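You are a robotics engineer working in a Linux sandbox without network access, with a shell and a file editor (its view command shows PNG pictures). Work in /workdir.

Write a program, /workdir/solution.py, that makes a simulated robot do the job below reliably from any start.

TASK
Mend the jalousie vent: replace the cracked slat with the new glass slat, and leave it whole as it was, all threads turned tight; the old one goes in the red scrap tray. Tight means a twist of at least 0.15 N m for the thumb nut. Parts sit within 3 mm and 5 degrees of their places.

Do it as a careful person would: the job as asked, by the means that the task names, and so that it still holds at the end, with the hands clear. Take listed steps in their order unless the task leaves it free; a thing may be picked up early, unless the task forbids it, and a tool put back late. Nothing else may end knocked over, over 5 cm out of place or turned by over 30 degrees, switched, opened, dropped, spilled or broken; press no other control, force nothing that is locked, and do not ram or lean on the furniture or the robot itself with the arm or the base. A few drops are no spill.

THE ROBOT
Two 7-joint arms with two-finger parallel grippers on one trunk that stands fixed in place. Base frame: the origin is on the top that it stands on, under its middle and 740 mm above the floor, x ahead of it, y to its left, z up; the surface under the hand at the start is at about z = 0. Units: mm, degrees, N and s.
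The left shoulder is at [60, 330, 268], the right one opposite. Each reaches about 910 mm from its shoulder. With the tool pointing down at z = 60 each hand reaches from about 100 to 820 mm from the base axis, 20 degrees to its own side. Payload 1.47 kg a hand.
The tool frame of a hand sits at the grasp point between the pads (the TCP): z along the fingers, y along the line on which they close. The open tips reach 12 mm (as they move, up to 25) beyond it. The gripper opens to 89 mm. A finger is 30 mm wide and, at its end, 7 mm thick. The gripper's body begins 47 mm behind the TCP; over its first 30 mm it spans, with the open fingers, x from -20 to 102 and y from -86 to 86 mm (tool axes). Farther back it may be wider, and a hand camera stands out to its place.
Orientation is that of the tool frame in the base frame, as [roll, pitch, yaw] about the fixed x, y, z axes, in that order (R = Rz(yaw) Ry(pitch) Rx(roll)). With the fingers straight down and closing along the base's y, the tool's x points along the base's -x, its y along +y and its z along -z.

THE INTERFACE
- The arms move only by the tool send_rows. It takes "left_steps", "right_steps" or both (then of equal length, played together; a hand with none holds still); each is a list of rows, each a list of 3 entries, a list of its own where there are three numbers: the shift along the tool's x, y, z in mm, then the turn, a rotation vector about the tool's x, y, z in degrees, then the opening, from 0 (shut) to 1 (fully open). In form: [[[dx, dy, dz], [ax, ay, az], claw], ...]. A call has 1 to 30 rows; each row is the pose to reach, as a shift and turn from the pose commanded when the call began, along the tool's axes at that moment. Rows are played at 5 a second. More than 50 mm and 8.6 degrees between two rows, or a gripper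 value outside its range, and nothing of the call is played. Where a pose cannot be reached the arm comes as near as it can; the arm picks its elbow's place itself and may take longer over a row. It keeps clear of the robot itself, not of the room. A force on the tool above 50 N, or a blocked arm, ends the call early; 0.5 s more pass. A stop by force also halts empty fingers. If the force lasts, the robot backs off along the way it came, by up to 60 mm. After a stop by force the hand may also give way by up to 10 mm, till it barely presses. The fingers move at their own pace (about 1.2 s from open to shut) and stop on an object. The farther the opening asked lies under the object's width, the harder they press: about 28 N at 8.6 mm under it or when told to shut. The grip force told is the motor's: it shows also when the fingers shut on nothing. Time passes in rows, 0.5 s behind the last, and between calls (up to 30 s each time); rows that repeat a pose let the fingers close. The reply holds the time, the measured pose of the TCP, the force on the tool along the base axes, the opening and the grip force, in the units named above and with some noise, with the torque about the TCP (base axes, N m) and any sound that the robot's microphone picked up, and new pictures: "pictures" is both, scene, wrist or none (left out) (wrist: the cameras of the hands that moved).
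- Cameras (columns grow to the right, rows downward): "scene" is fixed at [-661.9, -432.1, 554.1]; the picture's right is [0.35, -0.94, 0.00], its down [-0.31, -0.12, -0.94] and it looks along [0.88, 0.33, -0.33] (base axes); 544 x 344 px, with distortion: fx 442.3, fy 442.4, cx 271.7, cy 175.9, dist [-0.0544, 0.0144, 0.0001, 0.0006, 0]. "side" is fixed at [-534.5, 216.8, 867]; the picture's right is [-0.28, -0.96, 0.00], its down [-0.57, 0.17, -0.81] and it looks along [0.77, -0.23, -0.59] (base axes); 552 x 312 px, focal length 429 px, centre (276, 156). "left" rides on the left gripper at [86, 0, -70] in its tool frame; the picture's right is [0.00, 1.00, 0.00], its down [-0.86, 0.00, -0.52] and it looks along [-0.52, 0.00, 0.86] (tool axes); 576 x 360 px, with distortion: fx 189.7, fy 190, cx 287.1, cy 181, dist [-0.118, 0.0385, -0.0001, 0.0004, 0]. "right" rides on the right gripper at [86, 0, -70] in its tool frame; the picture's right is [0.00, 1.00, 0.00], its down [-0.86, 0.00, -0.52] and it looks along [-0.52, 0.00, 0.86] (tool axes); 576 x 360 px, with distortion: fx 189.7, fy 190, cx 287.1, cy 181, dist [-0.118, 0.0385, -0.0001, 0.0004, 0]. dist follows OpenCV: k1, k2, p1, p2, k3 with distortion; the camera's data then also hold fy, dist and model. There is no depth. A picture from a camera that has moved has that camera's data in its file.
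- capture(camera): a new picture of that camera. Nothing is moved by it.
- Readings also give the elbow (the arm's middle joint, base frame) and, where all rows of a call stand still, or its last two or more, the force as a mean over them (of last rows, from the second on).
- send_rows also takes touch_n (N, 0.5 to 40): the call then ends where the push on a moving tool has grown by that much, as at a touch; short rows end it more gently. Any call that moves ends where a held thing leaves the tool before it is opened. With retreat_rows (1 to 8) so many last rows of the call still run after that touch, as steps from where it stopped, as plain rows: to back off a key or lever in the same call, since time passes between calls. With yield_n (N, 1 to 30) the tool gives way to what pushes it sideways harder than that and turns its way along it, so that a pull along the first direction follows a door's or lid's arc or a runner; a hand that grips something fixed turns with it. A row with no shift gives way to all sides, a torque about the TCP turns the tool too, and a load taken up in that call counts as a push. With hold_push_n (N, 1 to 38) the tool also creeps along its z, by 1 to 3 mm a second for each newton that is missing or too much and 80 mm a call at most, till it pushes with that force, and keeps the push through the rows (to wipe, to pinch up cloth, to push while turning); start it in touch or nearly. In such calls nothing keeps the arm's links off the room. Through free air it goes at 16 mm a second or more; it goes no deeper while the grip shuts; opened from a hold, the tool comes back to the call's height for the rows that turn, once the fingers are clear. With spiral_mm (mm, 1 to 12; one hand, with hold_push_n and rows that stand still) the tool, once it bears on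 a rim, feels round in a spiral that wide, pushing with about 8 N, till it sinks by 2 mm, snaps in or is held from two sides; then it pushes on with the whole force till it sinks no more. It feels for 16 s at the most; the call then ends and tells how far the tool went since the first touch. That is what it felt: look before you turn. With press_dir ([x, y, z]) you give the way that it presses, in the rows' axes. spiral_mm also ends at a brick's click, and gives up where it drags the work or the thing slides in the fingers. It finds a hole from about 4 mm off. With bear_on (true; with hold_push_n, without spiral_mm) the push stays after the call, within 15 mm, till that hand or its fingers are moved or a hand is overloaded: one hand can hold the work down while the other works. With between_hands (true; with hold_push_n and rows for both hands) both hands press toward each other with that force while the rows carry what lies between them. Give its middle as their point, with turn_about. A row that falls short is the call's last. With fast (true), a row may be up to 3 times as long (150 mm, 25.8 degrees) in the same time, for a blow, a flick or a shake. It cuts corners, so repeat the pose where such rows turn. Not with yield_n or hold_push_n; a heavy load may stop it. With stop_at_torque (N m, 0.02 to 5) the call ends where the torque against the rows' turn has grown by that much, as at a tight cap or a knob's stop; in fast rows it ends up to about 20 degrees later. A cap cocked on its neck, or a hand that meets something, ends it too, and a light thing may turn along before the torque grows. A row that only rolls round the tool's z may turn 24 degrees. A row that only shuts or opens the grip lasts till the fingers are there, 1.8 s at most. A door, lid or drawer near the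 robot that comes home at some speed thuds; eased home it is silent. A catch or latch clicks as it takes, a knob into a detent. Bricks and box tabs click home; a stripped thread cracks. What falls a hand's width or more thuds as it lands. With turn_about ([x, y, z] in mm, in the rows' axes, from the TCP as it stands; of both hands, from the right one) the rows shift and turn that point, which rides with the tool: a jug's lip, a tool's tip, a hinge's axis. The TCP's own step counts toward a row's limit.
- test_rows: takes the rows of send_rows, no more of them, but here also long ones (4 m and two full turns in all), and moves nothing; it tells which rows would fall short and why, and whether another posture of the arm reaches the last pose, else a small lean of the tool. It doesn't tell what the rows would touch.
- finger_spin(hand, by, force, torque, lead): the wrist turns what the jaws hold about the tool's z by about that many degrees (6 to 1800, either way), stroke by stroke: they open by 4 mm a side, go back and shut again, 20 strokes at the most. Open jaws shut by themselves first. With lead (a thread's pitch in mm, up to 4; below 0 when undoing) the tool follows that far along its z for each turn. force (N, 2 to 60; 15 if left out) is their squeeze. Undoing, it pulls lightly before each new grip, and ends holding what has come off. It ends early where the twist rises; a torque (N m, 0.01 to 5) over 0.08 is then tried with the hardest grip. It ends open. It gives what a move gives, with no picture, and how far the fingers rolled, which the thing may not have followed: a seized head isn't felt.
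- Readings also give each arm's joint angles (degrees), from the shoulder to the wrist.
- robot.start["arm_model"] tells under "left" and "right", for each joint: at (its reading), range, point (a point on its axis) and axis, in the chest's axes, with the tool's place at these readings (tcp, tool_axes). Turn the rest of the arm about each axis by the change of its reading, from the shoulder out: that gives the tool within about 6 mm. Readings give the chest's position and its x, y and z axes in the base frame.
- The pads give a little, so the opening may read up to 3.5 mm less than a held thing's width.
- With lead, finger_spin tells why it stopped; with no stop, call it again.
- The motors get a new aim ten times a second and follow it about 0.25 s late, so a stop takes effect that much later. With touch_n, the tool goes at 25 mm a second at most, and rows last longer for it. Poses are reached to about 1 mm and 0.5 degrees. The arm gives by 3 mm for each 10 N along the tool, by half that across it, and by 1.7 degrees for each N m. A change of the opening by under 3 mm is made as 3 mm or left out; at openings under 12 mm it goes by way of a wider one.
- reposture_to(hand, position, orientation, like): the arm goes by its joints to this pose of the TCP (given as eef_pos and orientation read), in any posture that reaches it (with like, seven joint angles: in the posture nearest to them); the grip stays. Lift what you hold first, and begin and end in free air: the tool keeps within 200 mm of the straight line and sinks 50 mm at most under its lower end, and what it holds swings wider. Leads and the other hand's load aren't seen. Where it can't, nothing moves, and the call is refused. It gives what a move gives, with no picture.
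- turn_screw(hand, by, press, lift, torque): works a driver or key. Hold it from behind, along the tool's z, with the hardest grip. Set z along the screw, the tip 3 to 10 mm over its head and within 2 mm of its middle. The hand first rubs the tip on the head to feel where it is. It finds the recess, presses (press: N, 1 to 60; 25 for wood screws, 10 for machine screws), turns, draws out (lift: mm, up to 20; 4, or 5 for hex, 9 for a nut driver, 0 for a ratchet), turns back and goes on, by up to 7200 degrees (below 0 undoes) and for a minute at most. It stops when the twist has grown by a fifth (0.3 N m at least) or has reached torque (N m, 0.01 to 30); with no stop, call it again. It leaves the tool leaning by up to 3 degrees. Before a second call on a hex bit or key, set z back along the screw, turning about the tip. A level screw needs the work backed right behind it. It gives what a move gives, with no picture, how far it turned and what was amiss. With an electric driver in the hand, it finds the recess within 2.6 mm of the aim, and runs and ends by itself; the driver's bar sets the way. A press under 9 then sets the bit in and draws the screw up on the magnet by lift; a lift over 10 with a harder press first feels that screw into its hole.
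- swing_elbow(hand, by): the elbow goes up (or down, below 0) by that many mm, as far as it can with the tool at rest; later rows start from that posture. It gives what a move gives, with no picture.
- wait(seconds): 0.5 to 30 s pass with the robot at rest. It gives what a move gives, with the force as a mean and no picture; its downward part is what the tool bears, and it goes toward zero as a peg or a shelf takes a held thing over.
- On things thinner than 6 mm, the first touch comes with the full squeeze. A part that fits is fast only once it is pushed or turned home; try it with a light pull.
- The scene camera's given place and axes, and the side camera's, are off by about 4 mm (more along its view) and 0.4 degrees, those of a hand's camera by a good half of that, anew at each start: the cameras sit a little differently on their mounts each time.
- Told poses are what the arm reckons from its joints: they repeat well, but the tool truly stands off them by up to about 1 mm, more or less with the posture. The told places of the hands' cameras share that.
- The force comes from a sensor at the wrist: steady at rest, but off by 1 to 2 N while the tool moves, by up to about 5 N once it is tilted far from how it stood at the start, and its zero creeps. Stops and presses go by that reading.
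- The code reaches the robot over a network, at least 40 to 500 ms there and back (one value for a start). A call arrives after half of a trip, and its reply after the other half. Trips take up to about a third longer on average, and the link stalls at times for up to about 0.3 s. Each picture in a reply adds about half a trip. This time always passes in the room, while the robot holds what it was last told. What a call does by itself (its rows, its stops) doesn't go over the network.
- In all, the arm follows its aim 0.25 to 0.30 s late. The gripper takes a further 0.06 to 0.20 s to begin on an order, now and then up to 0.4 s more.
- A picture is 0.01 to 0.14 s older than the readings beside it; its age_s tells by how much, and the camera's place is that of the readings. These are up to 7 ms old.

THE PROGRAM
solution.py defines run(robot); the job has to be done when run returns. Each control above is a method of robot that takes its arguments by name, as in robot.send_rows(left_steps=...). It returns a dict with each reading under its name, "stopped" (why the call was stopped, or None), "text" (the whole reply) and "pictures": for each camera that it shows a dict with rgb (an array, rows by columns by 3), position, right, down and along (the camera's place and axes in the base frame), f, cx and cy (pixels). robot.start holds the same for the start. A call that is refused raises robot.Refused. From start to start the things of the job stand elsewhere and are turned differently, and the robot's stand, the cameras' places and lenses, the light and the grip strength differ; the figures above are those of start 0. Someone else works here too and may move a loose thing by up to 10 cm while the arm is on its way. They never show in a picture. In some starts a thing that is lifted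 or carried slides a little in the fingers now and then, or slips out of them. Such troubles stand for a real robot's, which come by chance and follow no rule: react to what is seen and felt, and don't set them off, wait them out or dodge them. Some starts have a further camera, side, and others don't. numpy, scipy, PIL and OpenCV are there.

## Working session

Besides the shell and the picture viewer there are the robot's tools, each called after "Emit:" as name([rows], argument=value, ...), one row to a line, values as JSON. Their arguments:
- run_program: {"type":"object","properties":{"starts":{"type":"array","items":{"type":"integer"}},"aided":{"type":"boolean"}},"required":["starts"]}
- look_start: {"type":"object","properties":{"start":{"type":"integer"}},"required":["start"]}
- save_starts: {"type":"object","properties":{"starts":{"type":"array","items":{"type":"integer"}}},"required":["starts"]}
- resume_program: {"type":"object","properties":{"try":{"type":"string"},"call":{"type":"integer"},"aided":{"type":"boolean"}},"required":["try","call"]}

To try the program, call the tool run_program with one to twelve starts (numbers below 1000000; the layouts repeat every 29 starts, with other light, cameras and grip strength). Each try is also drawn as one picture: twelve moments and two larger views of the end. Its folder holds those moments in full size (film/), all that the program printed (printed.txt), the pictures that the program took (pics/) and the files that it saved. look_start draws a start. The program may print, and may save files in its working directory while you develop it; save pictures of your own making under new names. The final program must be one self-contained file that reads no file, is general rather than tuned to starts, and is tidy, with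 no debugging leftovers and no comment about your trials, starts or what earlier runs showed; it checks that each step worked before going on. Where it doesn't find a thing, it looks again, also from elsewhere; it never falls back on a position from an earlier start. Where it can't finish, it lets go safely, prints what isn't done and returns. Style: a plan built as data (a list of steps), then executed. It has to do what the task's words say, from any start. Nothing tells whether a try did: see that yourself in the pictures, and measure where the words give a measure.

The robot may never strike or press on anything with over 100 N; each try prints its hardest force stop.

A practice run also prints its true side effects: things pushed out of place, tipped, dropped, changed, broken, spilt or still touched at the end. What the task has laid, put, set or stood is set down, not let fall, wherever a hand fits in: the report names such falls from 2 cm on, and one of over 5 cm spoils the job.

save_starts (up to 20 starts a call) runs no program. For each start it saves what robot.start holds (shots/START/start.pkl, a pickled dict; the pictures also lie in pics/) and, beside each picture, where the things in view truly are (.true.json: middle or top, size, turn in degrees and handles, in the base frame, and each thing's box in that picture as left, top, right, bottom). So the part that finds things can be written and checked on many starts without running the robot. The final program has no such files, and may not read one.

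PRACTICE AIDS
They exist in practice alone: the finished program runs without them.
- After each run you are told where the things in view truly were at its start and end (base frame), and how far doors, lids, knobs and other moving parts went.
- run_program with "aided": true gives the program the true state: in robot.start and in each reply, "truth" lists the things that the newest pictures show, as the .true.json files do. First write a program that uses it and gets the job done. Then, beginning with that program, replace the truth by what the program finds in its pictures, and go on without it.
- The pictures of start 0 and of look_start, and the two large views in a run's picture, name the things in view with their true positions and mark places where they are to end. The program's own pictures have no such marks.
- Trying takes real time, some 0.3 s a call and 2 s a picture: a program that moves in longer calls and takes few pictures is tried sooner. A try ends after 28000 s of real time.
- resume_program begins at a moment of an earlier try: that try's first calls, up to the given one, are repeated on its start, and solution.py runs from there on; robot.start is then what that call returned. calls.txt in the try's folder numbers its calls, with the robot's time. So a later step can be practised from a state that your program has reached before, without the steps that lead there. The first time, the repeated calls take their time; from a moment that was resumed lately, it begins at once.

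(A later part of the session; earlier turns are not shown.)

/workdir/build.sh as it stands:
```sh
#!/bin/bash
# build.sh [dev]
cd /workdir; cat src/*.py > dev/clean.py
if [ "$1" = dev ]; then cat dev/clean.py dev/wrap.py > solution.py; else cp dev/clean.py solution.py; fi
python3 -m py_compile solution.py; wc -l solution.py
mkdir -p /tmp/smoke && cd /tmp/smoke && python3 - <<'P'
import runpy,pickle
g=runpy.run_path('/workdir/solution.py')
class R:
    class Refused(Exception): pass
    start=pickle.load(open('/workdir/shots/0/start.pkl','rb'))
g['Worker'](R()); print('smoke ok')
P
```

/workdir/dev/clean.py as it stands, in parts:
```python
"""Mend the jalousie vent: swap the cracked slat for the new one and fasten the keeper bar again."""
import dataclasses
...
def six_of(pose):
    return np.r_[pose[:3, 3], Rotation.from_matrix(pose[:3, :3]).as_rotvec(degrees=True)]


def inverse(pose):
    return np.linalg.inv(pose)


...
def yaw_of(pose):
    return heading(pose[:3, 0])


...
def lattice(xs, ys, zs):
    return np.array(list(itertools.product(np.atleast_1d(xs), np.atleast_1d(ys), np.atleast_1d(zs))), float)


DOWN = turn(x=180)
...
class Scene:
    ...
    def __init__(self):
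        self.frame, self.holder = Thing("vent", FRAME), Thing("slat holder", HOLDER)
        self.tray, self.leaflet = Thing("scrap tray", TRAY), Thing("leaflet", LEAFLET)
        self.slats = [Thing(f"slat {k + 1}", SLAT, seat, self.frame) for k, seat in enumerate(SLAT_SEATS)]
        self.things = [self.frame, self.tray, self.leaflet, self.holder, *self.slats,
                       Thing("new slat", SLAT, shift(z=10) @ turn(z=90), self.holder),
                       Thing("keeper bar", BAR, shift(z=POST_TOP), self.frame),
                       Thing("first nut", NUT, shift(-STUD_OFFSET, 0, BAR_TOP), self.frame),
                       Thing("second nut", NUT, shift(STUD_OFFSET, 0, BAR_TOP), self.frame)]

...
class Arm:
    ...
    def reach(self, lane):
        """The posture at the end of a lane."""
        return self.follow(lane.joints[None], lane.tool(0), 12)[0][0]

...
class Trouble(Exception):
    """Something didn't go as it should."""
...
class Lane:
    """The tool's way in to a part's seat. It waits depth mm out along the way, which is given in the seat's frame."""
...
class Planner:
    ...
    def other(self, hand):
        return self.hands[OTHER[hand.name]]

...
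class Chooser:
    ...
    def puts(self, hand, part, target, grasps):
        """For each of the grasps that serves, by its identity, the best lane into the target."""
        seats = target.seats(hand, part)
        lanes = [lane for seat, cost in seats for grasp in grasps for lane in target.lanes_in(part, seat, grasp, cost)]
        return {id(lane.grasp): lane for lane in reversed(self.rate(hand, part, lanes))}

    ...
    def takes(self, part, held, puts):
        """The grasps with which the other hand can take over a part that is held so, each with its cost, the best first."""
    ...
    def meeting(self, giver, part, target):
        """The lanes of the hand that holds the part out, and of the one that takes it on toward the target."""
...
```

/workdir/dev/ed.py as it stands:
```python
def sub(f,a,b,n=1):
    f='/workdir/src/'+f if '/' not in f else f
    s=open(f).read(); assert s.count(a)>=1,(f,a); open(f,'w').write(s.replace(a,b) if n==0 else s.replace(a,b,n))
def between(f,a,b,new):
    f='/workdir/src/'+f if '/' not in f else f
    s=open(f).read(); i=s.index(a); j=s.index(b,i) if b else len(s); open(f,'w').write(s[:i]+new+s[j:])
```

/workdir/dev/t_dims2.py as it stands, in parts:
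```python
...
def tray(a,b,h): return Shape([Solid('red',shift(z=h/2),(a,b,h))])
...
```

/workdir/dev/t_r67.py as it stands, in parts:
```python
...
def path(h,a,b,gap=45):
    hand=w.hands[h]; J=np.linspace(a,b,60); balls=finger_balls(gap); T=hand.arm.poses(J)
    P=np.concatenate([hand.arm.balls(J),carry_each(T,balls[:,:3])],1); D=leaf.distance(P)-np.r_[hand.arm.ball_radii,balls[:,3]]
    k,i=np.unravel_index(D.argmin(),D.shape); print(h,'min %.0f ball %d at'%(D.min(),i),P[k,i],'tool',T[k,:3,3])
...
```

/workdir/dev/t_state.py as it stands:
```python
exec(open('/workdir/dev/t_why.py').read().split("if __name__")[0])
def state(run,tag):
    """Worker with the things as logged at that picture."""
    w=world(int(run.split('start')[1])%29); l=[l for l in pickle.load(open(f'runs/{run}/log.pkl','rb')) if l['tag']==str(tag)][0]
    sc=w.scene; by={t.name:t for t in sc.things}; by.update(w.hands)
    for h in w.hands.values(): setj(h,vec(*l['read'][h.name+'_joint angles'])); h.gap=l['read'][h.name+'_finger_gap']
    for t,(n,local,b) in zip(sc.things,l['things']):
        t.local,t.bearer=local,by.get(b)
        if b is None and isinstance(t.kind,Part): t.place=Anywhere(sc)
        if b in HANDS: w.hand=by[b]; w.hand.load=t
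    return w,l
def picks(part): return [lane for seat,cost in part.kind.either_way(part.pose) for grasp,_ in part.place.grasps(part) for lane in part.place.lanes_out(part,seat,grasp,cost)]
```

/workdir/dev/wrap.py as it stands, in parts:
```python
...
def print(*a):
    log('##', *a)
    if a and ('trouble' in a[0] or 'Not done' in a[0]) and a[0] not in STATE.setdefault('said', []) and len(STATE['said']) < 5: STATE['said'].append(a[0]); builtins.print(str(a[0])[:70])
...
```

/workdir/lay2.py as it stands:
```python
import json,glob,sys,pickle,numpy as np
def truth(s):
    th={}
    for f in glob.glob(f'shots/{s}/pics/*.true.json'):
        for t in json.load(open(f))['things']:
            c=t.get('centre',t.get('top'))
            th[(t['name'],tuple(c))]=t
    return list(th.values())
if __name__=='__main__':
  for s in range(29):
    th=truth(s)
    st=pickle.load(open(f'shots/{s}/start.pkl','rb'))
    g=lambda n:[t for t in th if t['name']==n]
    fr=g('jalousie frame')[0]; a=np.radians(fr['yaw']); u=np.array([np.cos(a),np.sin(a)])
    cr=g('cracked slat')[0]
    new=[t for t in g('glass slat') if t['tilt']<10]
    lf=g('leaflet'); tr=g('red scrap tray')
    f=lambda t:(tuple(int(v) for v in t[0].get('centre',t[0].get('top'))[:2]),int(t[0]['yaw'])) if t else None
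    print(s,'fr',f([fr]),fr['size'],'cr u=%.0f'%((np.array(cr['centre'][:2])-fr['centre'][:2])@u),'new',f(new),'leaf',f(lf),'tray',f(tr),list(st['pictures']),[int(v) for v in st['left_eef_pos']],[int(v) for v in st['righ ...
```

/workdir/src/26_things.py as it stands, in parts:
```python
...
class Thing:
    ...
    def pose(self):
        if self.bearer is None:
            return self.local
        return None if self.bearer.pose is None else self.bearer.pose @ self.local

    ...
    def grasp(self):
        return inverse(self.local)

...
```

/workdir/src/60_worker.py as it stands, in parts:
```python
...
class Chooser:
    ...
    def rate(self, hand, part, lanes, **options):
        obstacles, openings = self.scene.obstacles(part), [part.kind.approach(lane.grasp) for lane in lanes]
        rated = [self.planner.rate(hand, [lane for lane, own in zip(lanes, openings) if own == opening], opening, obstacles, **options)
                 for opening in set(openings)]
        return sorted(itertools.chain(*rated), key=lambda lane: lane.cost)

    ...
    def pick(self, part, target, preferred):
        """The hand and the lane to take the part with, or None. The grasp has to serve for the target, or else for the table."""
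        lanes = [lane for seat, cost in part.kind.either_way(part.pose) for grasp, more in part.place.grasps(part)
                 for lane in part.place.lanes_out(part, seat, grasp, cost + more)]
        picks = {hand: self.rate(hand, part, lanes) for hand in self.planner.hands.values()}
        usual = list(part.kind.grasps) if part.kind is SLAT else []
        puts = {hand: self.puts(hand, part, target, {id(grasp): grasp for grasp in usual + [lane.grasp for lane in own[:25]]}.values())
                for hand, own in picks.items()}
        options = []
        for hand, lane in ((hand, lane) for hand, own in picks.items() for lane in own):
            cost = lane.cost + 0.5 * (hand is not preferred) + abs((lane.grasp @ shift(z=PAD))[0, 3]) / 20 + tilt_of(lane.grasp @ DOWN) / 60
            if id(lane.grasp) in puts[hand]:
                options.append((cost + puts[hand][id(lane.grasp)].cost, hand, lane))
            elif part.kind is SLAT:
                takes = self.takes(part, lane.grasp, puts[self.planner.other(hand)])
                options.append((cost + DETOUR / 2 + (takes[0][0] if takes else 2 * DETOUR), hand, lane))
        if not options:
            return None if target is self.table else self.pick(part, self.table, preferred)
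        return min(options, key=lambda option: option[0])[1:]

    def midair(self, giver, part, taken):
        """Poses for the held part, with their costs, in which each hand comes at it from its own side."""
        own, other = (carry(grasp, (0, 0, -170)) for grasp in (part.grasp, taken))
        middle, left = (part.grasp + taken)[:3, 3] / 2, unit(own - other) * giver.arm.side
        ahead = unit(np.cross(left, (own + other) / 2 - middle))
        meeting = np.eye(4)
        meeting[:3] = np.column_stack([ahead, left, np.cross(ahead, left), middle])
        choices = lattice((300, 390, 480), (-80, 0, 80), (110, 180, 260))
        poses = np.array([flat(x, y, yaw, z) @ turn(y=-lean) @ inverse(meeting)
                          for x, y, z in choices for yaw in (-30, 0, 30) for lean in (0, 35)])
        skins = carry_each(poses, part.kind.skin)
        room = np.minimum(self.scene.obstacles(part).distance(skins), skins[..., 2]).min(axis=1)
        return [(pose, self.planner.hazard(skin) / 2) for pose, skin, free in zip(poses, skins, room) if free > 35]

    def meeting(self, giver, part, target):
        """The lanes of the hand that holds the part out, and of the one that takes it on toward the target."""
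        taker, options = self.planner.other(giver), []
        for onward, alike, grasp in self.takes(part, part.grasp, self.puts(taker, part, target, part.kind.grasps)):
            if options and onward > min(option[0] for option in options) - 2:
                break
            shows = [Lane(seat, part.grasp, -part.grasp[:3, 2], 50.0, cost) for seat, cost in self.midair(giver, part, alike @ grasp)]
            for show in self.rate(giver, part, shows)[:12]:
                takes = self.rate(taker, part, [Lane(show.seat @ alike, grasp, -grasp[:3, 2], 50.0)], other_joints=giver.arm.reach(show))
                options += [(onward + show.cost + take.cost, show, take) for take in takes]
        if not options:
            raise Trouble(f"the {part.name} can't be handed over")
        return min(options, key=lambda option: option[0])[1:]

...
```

```bash
cd /workdir && cat > /tmp/t149.py <<'P'
import sys; sys.path.insert(0,'/workdir/dev')
exec(open('/workdir/dev/t_state.py').read())
for tag in (344,363):
    w,l=state('024_start149',tag); part=w.scene['cracked slat']; tray=w.places['scrap tray']; g=w.hand
    print(tag,g.name,'tray',w.scene.tray.pose[:2,3],yaw_of(w.scene.tray.pose),'grasp',six_of(part.grasp@DOWN))
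    for h in w.hands.values():
        P=w.choose.puts(h,part,tray,part.kind.grasps)
        print(' ',h.name,[(list(six_of(ln.grasp@DOWN)[[0,4]].round().astype(int).tolist()),round(float(ln.cost),1)) for ln in P.values()])
    o=w.planner.other(g); P=w.choose.puts(o,part,tray,part.kind.grasps)
    print('  takes',[(round(float(c),1),six_of(gr@DOWN)[[0,4]].round().astype(int).tolist()) for c,a,gr in w.choose.takes(part,part.grasp,P)][:8])
    s,t=w.choose.meeting(g,part,tray); print('  meet',s.cost,t.cost,six_of(t.grasp@DOWN))
P
python3 /tmp/t149.py; grep -E "scrap tray \[" runs/024_start149/log.txt | head -3 | cut -c1-100; grep -E "^(349|35[0-9]|36[0-3]) " runs/024_start149/log.txt | cut -c1-120
```

```text
344 right tray [874. 157.] 6.807065150129853 grasp [ -6.  -0.  80.  -0. -20.  -0.]
  left [([0, 0], 1.0), ([-25, 0], 1.0), ([25, 0], 0.9), ([45, 0], 0.8), ([6, 20], 0.1), ([31, 20], 0.4), ([-6, -20], 1.0), ([-31, -20], 0.9), ([51, 20], 0.6), ([-45, 0], 1.0), ([-51, -20], 1.2)]
  right []
  takes [(0.1, [6, 20]), (0.4, [31, 20]), (0.4, [31, 20]), (0.5, [6, 20]), (0.6, [51, 20]), (0.6, [51, 20]), (0.8, [45, 0]), (0.8, [45, 0])]
  meet 2.5767035384412242 0.08617943708788119 [59.  0. 74. -0. 55.  0.]
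363 left tray [874. 157.] 6.807065150129853 grasp [59. -0. 74. -0. 55.  0.]
  left [([0, 0], 1.0), ([-25, 0], 1.0), ([25, 0], 0.9), ([45, 0], 0.8), ([6, 20], 0.1), ([31, 20], 0.4), ([-6, -20], 1.0), ([-31, -20], 0.9), ([51, 20], 0.6), ([-45, 0], 1.0), ([-51, -20], 1.2)]
  right []
  takes [(20.0, [0, 0]), (20.0, [0, 0]), (20.0, [-6, -20]), (20.0, [-6, -20]), (20.0, [6, 20]), (20.0, [6, 20]), (20.0, [-11, -40]), (20.0, [-11, -40])]
  meet 1.8190846807589922 0.0611726749620343 [-14.   0.  74.  -0. -55.  -0.]
   find@13 scrap tray [873.5 156.6 0.0 6.8] s0.61 n396 
350 t759 l 1x[0.5 -0.8 0.6] -> [511.3 135.2 302.7] F[-0.6 -0.6 -0.3] Mz0.01 g18.2  
351 t760 l 1x[-0.1 -0.1 -0.4] -> [511.2 136.3 302.7] F[-0.6 -0.5 0.1] Mz0.02 g18.2  
352 t761 l 1x[-0.5 0.3 0.0] -> [511.1 135.1 303.6] F[-1.1 -0.4 0.0] Mz0.06 g18.2  
353 t762 l 1x[0.3 0.0 0.0] -> [511.1 135.3 303.5] F[-0.7 -0.3 -0.1] Mz0.04 g18.2  
354 t766 l 17x[0.3 0.0 50.1] {'touch_n': 5}-> [495.2 107.4 264.7] F[-0.6 -0.7 -0.2] Mz0.01 g18.2  
355 t767 l 1x[0.0 -0.1 -0.3] -> [495.1 107.5 264.9] F[-0.9 -0.4 0.0] Mz0.04 g18.2  
356 t768 l 1x[0.0 0.0 0.0] -> [495.3 107.4 264.8] F[-0.1 -1.1 0.1] Mz0.09 g5.9  
357 t770 r 1x[0.0 0.0 0.0] -> [463.5 52.6 255.0] F[-0.7 0.3 -0.1] Mz-0.09 g18.2  
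358 t773 r 11x[0.0 -0.0 -50.0] -> [449.9 28.4 295.9] F[-0.7 0.2 0.0] Mz-0.08 g18.2  
359 t775 r REPOSE dq4 -> [562.1 -316.8 429.7] F[-0.7 0.3 -0.3] Mz0.00 g18.2  
360 t783 l REPOSE dq4 -> [479.7 119.3 195.9] F[-0.8 -0.8 -0.3] Mz0.08 g5.9  
361 t786 r REPOSE dq2 -> [479.7 19.0 209.1] F[-0.7 0.5 -0.3] Mz-0.05 g18.2  
```

```bash
cd /workdir && python3 - <<'P'
import sys; sys.path.insert(0,'dev')
from ed import *
between('60_worker.py','            shows = [Lane(seat, part.grasp, -part.grasp[:3, 2], 50.0, cost) for seat, cost in self.midair','        if not options:\n            raise Trouble(f"the {part.name} can\'t be handed','''            takes = [Lane(seat @ alike, grasp, -grasp[:3, 2], 50.0, cost) for seat, cost in self.midair(giver, part, alike @ grasp)]
            shows = [Lane(take.seat @ inverse(alike), part.grasp, -part.grasp[:3, 2], 50.0, take.cost)
                     for take in self.rate(taker, part, takes)]
            for show in self.rate(giver, part, shows)[:12]:
                takes = self.rate(taker, part, [Lane(show.seat @ alike, grasp, -grasp[:3, 2], 50.0)], other_joints=giver.arm.reach(show))
                options += [(onward + show.cost + take.cost, show, take) for take in takes]
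''')
sub('60_worker.py','lattice((300, 390, 480), (-80, 0, 80), (110, 180, 260))','lattice((300, 390, 480), (-160, -80, 0, 80, 160), (110, 180, 260, 340))')
P
./build.sh; time python3 /tmp/t149.py | grep -E "meet|tray"; sed -n 1,200p dev/t_plan.py | tail -32 | cut -c1-200
```

```text
2090 solution.py
smoke ok
344 right tray [874. 157.] 6.807065150129853 grasp [ -6.  -0.  80.  -0. -20.  -0.]
  meet 3.489109121529125 0.5599985917843067 [ 6.  0. 80. -0. 20.  0.]
363 left tray [874. 157.] 6.807065150129853 grasp [59. -0. 74. -0. 55.  0.]
  meet 1.8802573557210265 0.0611726749620343 [-14.   0.  74.  -0. -55.  -0.]
        w.park_both()
        for hand,lane in reversed(w.viewpoints(w.scene.frame.pose[:3,3])): w.change_to(hand); w.planner.travel(hand,lane.joints); out.append('v%.1f'%lane.cost)
        for words,act,*a in PLAN[2:]:
            part,target=w.scene[a[0]],w.places[a[1]]
            hand,lane=w.choose.pick(part,target,w.hand); w.change_to(hand); hand.gap=part.kind.approach(lane.grasp)
            w.planner.travel(hand,lane.joints)
            part.rest(hand.pose@inverse(lane.grasp),hand); hand.load=part; hand.gap=part.kind.width(lane.grasp)
            if lane.sweep: hand.move(hand.pose@turn(z=-lane.sweep/4)); hand.move(hand.pose@turn(z=-lane.sweep/4))
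            for _ in range(3):
                put=w.choose.put(hand,part,target)
                if put: break
                show,take=w.choose.meeting(hand,part,target); w.planner.travel(hand,hand.arm.reach(show)); t=w.planner.other(hand); t.gap=18; w.planner.travel(t,take.joints)
                for k in (30,15,0): t.move(take.tool(k))
                hand.load=None; t.take(part,take.seat,take.grasp); t.gap=6; hand.gap=18; hand.move(hand.pose@shift(z=-50)); w.hand=t; w.planner.park(hand)
                out.append('OVER%s%s%.1f,%.1f'%(six_of(show.grasp@DOWN)[[0,4]],six_of(take.grasp@DOWN)[[0,4]],show.cost,take.cost)); hand=t
            for k in range(6):
                try: w.planner.travel(hand,put.joints); break
                except Trouble:
                    if k==5: raise
                    out.append('retry'); put=w.choose.put(hand,part,target)
            w.planner.shunned.clear()
            hand.load=None; part.rest(put.seat,target.base,target); hand.gap=part.kind.approach(put.grasp)
            g=six_of(lane.grasp@DOWN); extra=''
            if isinstance(target,Tray): extra+='b%d'%np.degrees(np.arccos(abs(put.seat[2,2])))
            if lane.sweep or put.sweep: extra='s%d'%(lane.sweep or put.sweep) if (lane.sweep or put.sweep)!=240 else ''
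            out.append('%s%.0f/%.0f%s'%(hand.name[0].upper(),lane.cost,put.cost,extra))
        w.park_both()
    except (Trouble,IndexError,AttributeError,TypeError) as e: out.append('FAIL '+words+': '+str(e))
    return '%2d %2.0fs %d n%.0f/%.0f '%(s,time.process_time()-t0,legs[0],*near)+' '.join(out)
if __name__=='__main__':
    from multiprocessing import Pool
    for r in Pool(2).imap(one,[int(a) for a in sys.argv[1:]] or range(29)): print(r,flush=True)
real	0m29.269s
user	0m27.969s
sys	0m0.367s
```

```bash
cd /workdir && sed -i 's/for words,act,\*a in PLAN\[2:\]:/for words,act,*a in [p for p in PLAN if len(p)>2]:/' dev/t_plan.py && grep -n "leaflet" dev/t_plan.py | cut -c1-200; rm -f dev/trial.py; ./build.sh; (python3 dev/t_plan.py > /tmp/tplan.txt 2>&1 &) ; sleep 560; cut -c1-150 /tmp/tplan.txt | grep -cE "^ ?[0-9]+ "
```

```text
12:    sc=w.scene; sc.frame.local=g('jalousie frame'); sc.tray.local=g('red scrap tray'); sc.holder.local=g('glass slat'); sc.leaflet.local=g('leaflet') if s!=18 else None
22:        if w.scene.leaflet.pose is not None: near[0]=min(near[0],(Boxes([BOARD]).at(w.scene.leaflet.pose).distance(P)-R)[:,FOOT:].min())
23:        near[1]=min(near[1],(w.scene.boxes(self.load,w.scene.leaflet).distance(P)-R)[8:-8,FOOT:].min())
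2090 solution.py
smoke ok
29
```

```bash
cd /workdir; grep -E "FAIL|retry" /tmp/tplan.txt | cut -c1-200; echo ---; cut -c1-170 /tmp/tplan.txt | head -40; ls; wc -l solution.py; ls dev
```

```text
 3 11s 16 n57/36 v0.8 v0.0 R2/0 L1/2 FAIL take the keeper bar off: cannot unpack non-iterable NoneType object
---
 0 27s 37 n76/26 v0.0 v0.0 L1/0 L1/1 L0/1 L0/0b52 L0/0s70 L0/0 L0/1 L0/1
 1 56s 54 n65/29 v0.0 v0.0 R1/0 R1/1 R0/0 OVER[ 6. 20.][-51. -20.]4.1,0.1 L0/1b52 R1/0s70 R0/0 R0/1 R0/1
 2 25s 46 n52/27 v0.4 v0.0 L1/1 R1/1 R0/1 R0/0b52 R0/0s70 R0/0 L0/1 R0/1
 3 11s 16 n57/36 v0.8 v0.0 R2/0 L1/2 FAIL take the keeper bar off: cannot unpack non-iterable NoneType object
 4 52s 54 n58/26 v0.0 v0.0 L1/0 R1/1 R0/1 OVER[ 6. 20.][31. 20.]3.7,0.8 L1/0b52 R0/1s70 R0/0 L0/1 R0/1
 5 24s 42 n45/23 v0.8 v0.0 L1/1 R2/1 L0/2 R1/0b52 R0/1s70 L0/0 L0/1 R0/2
 6 25s 48 n45/31 v0.4 v0.0 L1/0 R1/0 R0/2 R0/0b52 R0/0s70 R0/0 L0/1 R0/1
 7 28s 43 n73/24 v0.0 v0.0 R1/0 R1/2 L0/1 R0/1b52 R0/0s70 L0/0 R0/1 R0/1
 8 50s 49 n39/13 v2.9 v0.0 L1/2 L1/1 L0/7 R0/0b52 R0/0s70 L3/0 L0/1 L0/1
 9 26s 49 n63/29 v0.8 v0.0 L1/1 R1/1 L0/2 R0/0b52 R0/0s70 L0/0 L0/1 R0/1
10 27s 46 n63/26 v0.1 v0.0 R1/0 R1/0 L0/0 R0/0b52 R0/0s70 L0/0 R0/1 R0/1
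11 26s 46 n57/30 v1.0 v0.0 R3/2s48 R1/1 R0/2 R0/0b52 L1/0s70 R1/0 R0/3s48 R0/1
12 23s 47 n66/24 v0.8 v0.0 R1/0 L1/1 L0/1 R1/0b52 R0/1s70 L0/0 R0/1 L0/1
13 55s 48 n53/29 v0.0 v0.0 R1/0 L1/0 L0/1 OVER[-0. -0.][51. 20.]4.9,0.2 L0/0b52 R0/0s70 L0/0 R0/1 L0/1
14 26s 43 n46/42 v0.4 v0.0 L1/0 R1/2 L0/0 R0/0b52 R1/0s70 L0/0 L0/1 R0/1
15 29s 39 n91/24 v0.0 v0.0 L1/0 R1/0 R0/0 R0/0b52 R0/0s70 R0/0 L0/1 R0/1
16 27s 41 n69/30 v0.0 v0.0 L1/0 L1/0 L0/0 L0/2b45 L0/0s70 L0/0 L0/1 L0/1
17 23s 50 n45/26 v0.9 v0.3 L1/1 R1/1 L0/1 R0/0b52 R0/0s70 L0/0 L0/1 R0/1
18 24s 36 n999/30 v0.3 v0.1 L1/0 L1/0 R0/0 R0/0b52 R0/0s70 R0/0 L0/1 L0/1
19 28s 49 n40/42 v1.3 v0.0 R1/1 R1/0 R0/2 R0/0b52 L2/0s70 R0/0 R0/1 R0/1
20 26s 58 n57/28 v0.9 v0.0 R1/0 L1/1 L0/4 R0/0b52 R0/0s70 L0/0 R0/1 L0/1
21 23s 36 n85/37 v0.3 v0.0 R1/0 L1/1 L0/0 L0/1b52 L0/0s70 L0/0 R0/1 L0/1
22 23s 49 n53/25 v0.5 v0.0 L1/1 R1/0 L0/2 R0/0b52 R0/0s70 L0/0 L0/1 R0/1
23 24s 54 n43/39 v0.6 v0.0 R1/0 R1/1 L0/1 R0/0b52 R0/0s70 L0/0 R0/1 R0/1
24 28s 44 n50/29 v0.2 v0.0 L1/0 L1/1 L0/2 L0/1b52 L0/0s70 L0/0 L0/1 L0/1
25 26s 41 n114/22 v0.0 v0.0 R1/0 R1/2 L0/1 R0/0b52 R0/0s70 L0/0 R0/1 R1/1
26 56s 48 n31/28 v0.0 v0.0 L1/0 R1/0 R0/0 OVER[-0. -0.][-45.   0.]5.4,0.3 R0/0b52 L2/0s70 L0/0 L0/1 R0/1
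27 25s 37 n65/32 v0.0 v0.0 L1/0 R1/1 L0/0 R0/2b52 R0/0s70 L0/0 L0/1 R0/1
28 27s 38 n83/28 v0.0 v0.0 L1/0 R1/2 R0/1 R0/1b52 R0/0s70 R0/0 L0/1 R0/1
__pycache__
build.sh
dev
lay.py
lay2.py
pics
runs
shots
solution.py
src
start0
view
2090 solution.py
arm0.py
carve.py
clean.py
colX.npy
col_data.py
col_fit.py
colstat.py
dimfit.py
e1.py
e2.py
e3.py
e4.py
e5.py
ed.py
key.sh
kin_test.py
lg.sh
lib0.py
lib1.py
maps.py
mont.py
pics.py
src_ctx4
src_ctx6
src_ctx8
src_ctx9a
t_arm.py
t_col.py
t_dbg.py
t_dims.py
t_dims2.py
t_find.py
t_fits.py
t_leaf.py
t_lost.py
t_lost2.py
t_lost3.py
t_moved.py
t_park.py
t_plan.py
t_probe.py
t_r67.py
t_r90.py
t_route.py
t_search.py
t_show.py
t_state.py
t_two.py
t_why.py
t_wood.py
tr.sh
trial_drops.py
vis.py
wrap.py
```

```bash
cd /workdir; cat dev/t_plan.py; wc -l src/*; grep -n "def \|^class " src/50_places* src/60_worker* | cut -c1-150
```

```text
import sys,pickle,time,os
os.environ['OMP_NUM_THREADS']='1'; os.environ['OPENBLAS_NUM_THREADS']='1'
sys.path.insert(0,'/workdir'); os.chdir('/workdir')
from lay2 import truth
exec(open('/workdir/dev/clean.py').read())
np.set_printoptions(precision=0,suppress=True,linewidth=200)
class R:
    class Refused(Exception): pass
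def world(s):
    r=R(); r.start=pickle.load(open(f'shots/{s}/start.pkl','rb')); w=Worker(r); t=truth(s)
    g=lambda n:[flat(*x.get('centre',x.get('top'))[:2],x['yaw']) for x in t if x['name']==n and (n!='glass slat' or x['tilt']<10)][0]
    sc=w.scene; sc.frame.local=g('jalousie frame'); sc.tray.local=g('red scrap tray'); sc.holder.local=g('glass slat'); sc.leaflet.local=g('leaflet') if s!=18 else None
    sc.slats[2].name='cracked slat'; [w.note_home(x,Clips) for x in sc.slats]; return w
def setj(h,q): h.joints=q; h.pose=h.arm.poses(q[None])[0]
def one(s):
    w=world(s); out=[]; t0=time.process_time(); legs=[0]
    near=[999,999]
    def repose(self,pose,joints):
        J=np.linspace(self.joints,joints,50); b=finger_balls(self.gap)[:,:4]
        if self.load: b=np.r_[b,np.pad(carry(self.load.local,self.load.kind.skin),((0,0),(0,1)))]
        P=np.concatenate([self.arm.balls(J),carry_each(self.arm.poses(J),b[:,:3])],1); R=np.r_[self.arm.ball_radii,b[:,3]]
        if w.scene.leaflet.pose is not None: near[0]=min(near[0],(Boxes([BOARD]).at(w.scene.leaflet.pose).distance(P)-R)[:,FOOT:].min())
        near[1]=min(near[1],(w.scene.boxes(self.load,w.scene.leaflet).distance(P)-R)[8:-8,FOOT:].min())
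        setj(self,joints); self.parked=False; legs[0]+=1
    def move(self,goal,**k): setj(self,self.arm.follow(self.joints[None],goal,12)[0][0]); self.parked=False
    Hand.repose=repose; Hand.move=move
    words=''
    try:
        for h in w.hands.values():
            for k in range(8): h.move(raised(h.pose,max(380-h.pose[2,3],0)/(8-k)))
        w.park_both()
        for hand,lane in reversed(w.viewpoints(w.scene.frame.pose[:3,3])): w.change_to(hand); w.planner.travel(hand,lane.joints); out.append('v%.1f'%lane.cost)
        for words,act,*a in [p for p in PLAN if len(p)>2]:
            part,target=w.scene[a[0]],w.places[a[1]]
            hand,lane=w.choose.pick(part,target,w.hand); w.change_to(hand); hand.gap=part.kind.approach(lane.grasp)
            w.planner.travel(hand,lane.joints)
            part.rest(hand.pose@inverse(lane.grasp),hand); hand.load=part; hand.gap=part.kind.width(lane.grasp)
            if lane.sweep: hand.move(hand.pose@turn(z=-lane.sweep/4)); hand.move(hand.pose@turn(z=-lane.sweep/4))
            for _ in range(3):
                put=w.choose.put(hand,part,target)
                if put: break
                show,take=w.choose.meeting(hand,part,target); w.planner.travel(hand,hand.arm.reach(show)); t=w.planner.other(hand); t.gap=18; w.planner.travel(t,take.joints)
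                for k in (30,15,0): t.move(take.tool(k))
                hand.load=None; t.take(part,take.seat,take.grasp); t.gap=6; hand.gap=18; hand.move(hand.pose@shift(z=-50)); w.hand=t; w.planner.park(hand)
                out.append('OVER%s%s%.1f,%.1f'%(six_of(show.grasp@DOWN)[[0,4]],six_of(take.grasp@DOWN)[[0,4]],show.cost,take.cost)); hand=t
            for k in range(6):
                try: w.planner.travel(hand,put.joints); break
                except Trouble:
                    if k==5: raise
                    out.append('retry'); put=w.choose.put(hand,part,target)
            w.planner.shunned.clear()
            hand.load=None; part.rest(put.seat,target.base,target); hand.gap=part.kind.approach(put.grasp)
            g=six_of(lane.grasp@DOWN); extra=''
            if isinstance(target,Tray): extra+='b%d'%np.degrees(np.arccos(abs(put.seat[2,2])))
            if lane.sweep or put.sweep: extra='s%d'%(lane.sweep or put.sweep) if (lane.sweep or put.sweep)!=240 else ''
            out.append('%s%.0f/%.0f%s'%(hand.name[0].upper(),lane.cost,put.cost,extra))
        w.park_both()
    except (Trouble,IndexError,AttributeError,TypeError) as e: out.append('FAIL '+words+': '+str(e))
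    return '%2d %2.0fs %d n%.0f/%.0f '%(s,time.process_time()-t0,legs[0],*near)+' '.join(out)
if __name__=='__main__':
    from multiprocessing import Pool
    for r in Pool(2).imap(one,[int(a) for a in sys.argv[1:]] or range(29)): print(r,flush=True)
    11 src/00_head.py
    93 src/10_geometry.py
    77 src/20_views.py
   108 src/22_shapes.py
   187 src/24_fit.py
   138 src/26_things.py
   155 src/28_scene.py
    98 src/30_arm.py
   156 src/32_hand.py
   221 src/40_planner.py
   314 src/50_places.py
   532 src/60_worker.py
  2090 total
src/50_places.py:5:class Place:
src/50_places.py:9:    def __init__(self, scene, base=None, seat=None):
src/50_places.py:12:    def seats(self, hand, part):
src/50_places.py:16:    def grasps(self, part):
src/50_places.py:21:    def way(self):
src/50_places.py:24:    def lanes_in(self, part, seat, grasp, cost=0.0):
src/50_places.py:27:    def lanes_out(self, part, seat, grasp, cost):
src/50_places.py:30:    def follow(self, hand, anchor, view, far):
src/50_places.py:33:    def height(self, part, lane):
src/50_places.py:36:    def lower(self, hand, lane, height, pace=1.5, touch=3.0):
src/50_places.py:40:    def expect_seated(self, part, lane, within):
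src/50_places.py:44:    def free(self, hand, part, lane):
src/50_places.py:50:    def enter(self, hand, part, lane):
src/50_places.py:57:    def shows(self, part, view):
src/50_places.py:62:    def will_do(self, part):
src/50_places.py:66:    def holds(self, part, pose):
src/50_places.py:78:class Holder(Place):
src/50_places.py:82:    def lanes_out(self, part, seat, grasp, cost):
src/50_places.py:85:    def follow(self, hand, anchor, view, far):
src/50_places.py:93:class Anywhere(Place):
src/50_places.py:96:    def lanes_out(self, part, seat, grasp, cost):
src/50_places.py:104:    def ways_out(self, part, seat, grasp, cost):
src/50_places.py:117:    def follow(self, hand, anchor, view, far):
src/50_places.py:122:class Ground(Place):
src/50_places.py:125:    def will_do(self, part):
src/50_places.py:128:    def lay_down(self, hand, part, lane, place=None, seat=None):
src/50_places.py:137:class Table(Ground):
src/50_places.py:140:    def __init__(self, scene, planner):
src/50_places.py:144:    def seats(self, hand, part):
src/50_places.py:162:    def lanes_in(self, part, seat, grasp, cost=0.0):
src/50_places.py:175:    def lanes_out(self, part, seat, grasp, cost):
src/50_places.py:178:    def expect_seated(self, part, lane, within):
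src/50_places.py:183:    def enter(self, hand, part, lane):
src/50_places.py:190:    def shows(self, part, view):
src/50_places.py:193:    def will_do(self, part):
src/50_places.py:197:    def holds(self, part, pose):
src/50_places.py:203:class Tray(Ground):
src/50_places.py:207:    def seats(self, hand, part):
src/50_places.py:213:    def enter(self, hand, part, lane):
src/50_places.py:216:    def shows(self, part, view):
src/50_places.py:221:    def holds(self, part, pose):
src/50_places.py:226:class Clips(Place):
src/50_places.py:230:    def enter(self, hand, part, lane):
src/50_places.py:237:class Posts(Place):
src/50_places.py:242:    def enter(self, hand, part, lane):
src/50_places.py:251:class Stud(Place):
src/50_places.py:257:    def lanes_in(self, part, seat, grasp, cost=0.0):
src/50_places.py:262:    def stroke(self, hand, part, lane, degrees, **options):
src/50_places.py:269:    def swing_back(self, hand, part, degrees, aside=vec(0, 0, 0)):
src/50_places.py:274:    def free(self, hand, part, lane):
src/50_places.py:288:    def enter(self, hand, part, lane):
src/50_places.py:298:    def tighten(self, hand, part, lane):
src/60_worker.py:8:class Chooser:
src/60_worker.py:11:    def __init__(self, scene, planner, table):
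src/60_worker.py:14:    def rate(self, hand, part, lanes, **options):
src/60_worker.py:20:    def puts(self, hand, part, target, grasps):
src/60_worker.py:26:    def put(self, hand, part, target):
src/60_worker.py:29:    def takes(self, part, held, puts):
src/60_worker.py:39:    def pick(self, part, target, preferred):
src/60_worker.py:59:    def midair(self, giver, part, taken):
src/60_worker.py:73:    def meeting(self, giver, part, target):
src/60_worker.py:89:    def viewpoint(self, hand, spot, lowest):
src/60_worker.py:96:    def either_hand(self, thing, lanes, opening):
src/60_worker.py:104:    def raising(self, leaflet):
src/60_worker.py:108:            def fork(share, back=0.0):
src/60_worker.py:116:    def drawing(self, part):
src/60_worker.py:120:        def room(points):
src/60_worker.py:138:class Worker:
src/60_worker.py:141:    def __init__(self, robot):
src/60_worker.py:152:    def note_home(self, part, kind):
src/60_worker.py:155:    def change_to(self, hand):
src/60_worker.py:159:    def go_to(self, hand, lane, opening):
src/60_worker.py:164:    def park_both(self):
src/60_worker.py:174:    def glance(self):
src/60_worker.py:179:    def overviews(self):
src/60_worker.py:190:    def watch_leaflet(self):
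src/60_worker.py:198:    def survey(self):
src/60_worker.py:208:    def raise_leaflet(self):
src/60_worker.py:227:    def viewpoints(self, spot, height=200):
src/60_worker.py:235:    def look_around(self, hand, lane):
src/60_worker.py:244:    def inspect_vent(self):
src/60_worker.py:266:    def find_again(self, thing):
src/60_worker.py:277:    def search_around(self, part, spot, reach, height, views):
src/60_worker.py:286:    def recover(self, part):
src/60_worker.py:305:    def check_grip(self, part, *views):
src/60_worker.py:312:    def aim(self, place, anchor, lane, far=False):
src/60_worker.py:326:    def close_in(self, part, place, anchor, lane, distance):
src/60_worker.py:340:    def get_clear(self):
src/60_worker.py:360:    def hindrances(self, part):
src/60_worker.py:369:    def draw_out(self, part):
src/60_worker.py:378:    def make_room(self, part):
src/60_worker.py:385:    def fetch(self, part, target):
src/60_worker.py:399:    def hand_over(self, part, target):
src/60_worker.py:425:    def deliver(self, part, target):
src/60_worker.py:449:    def move_part(self, part, target):
src/60_worker.py:460:    def set_down(self):
src/60_worker.py:464:    def let_down(self):
src/60_worker.py:474:    def attempt(self, action, *arguments):
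src/60_worker.py:504:def detour(step, part, hindrances):
src/60_worker.py:506:    def aside(name):
src/60_worker.py:514:def run(robot):
```

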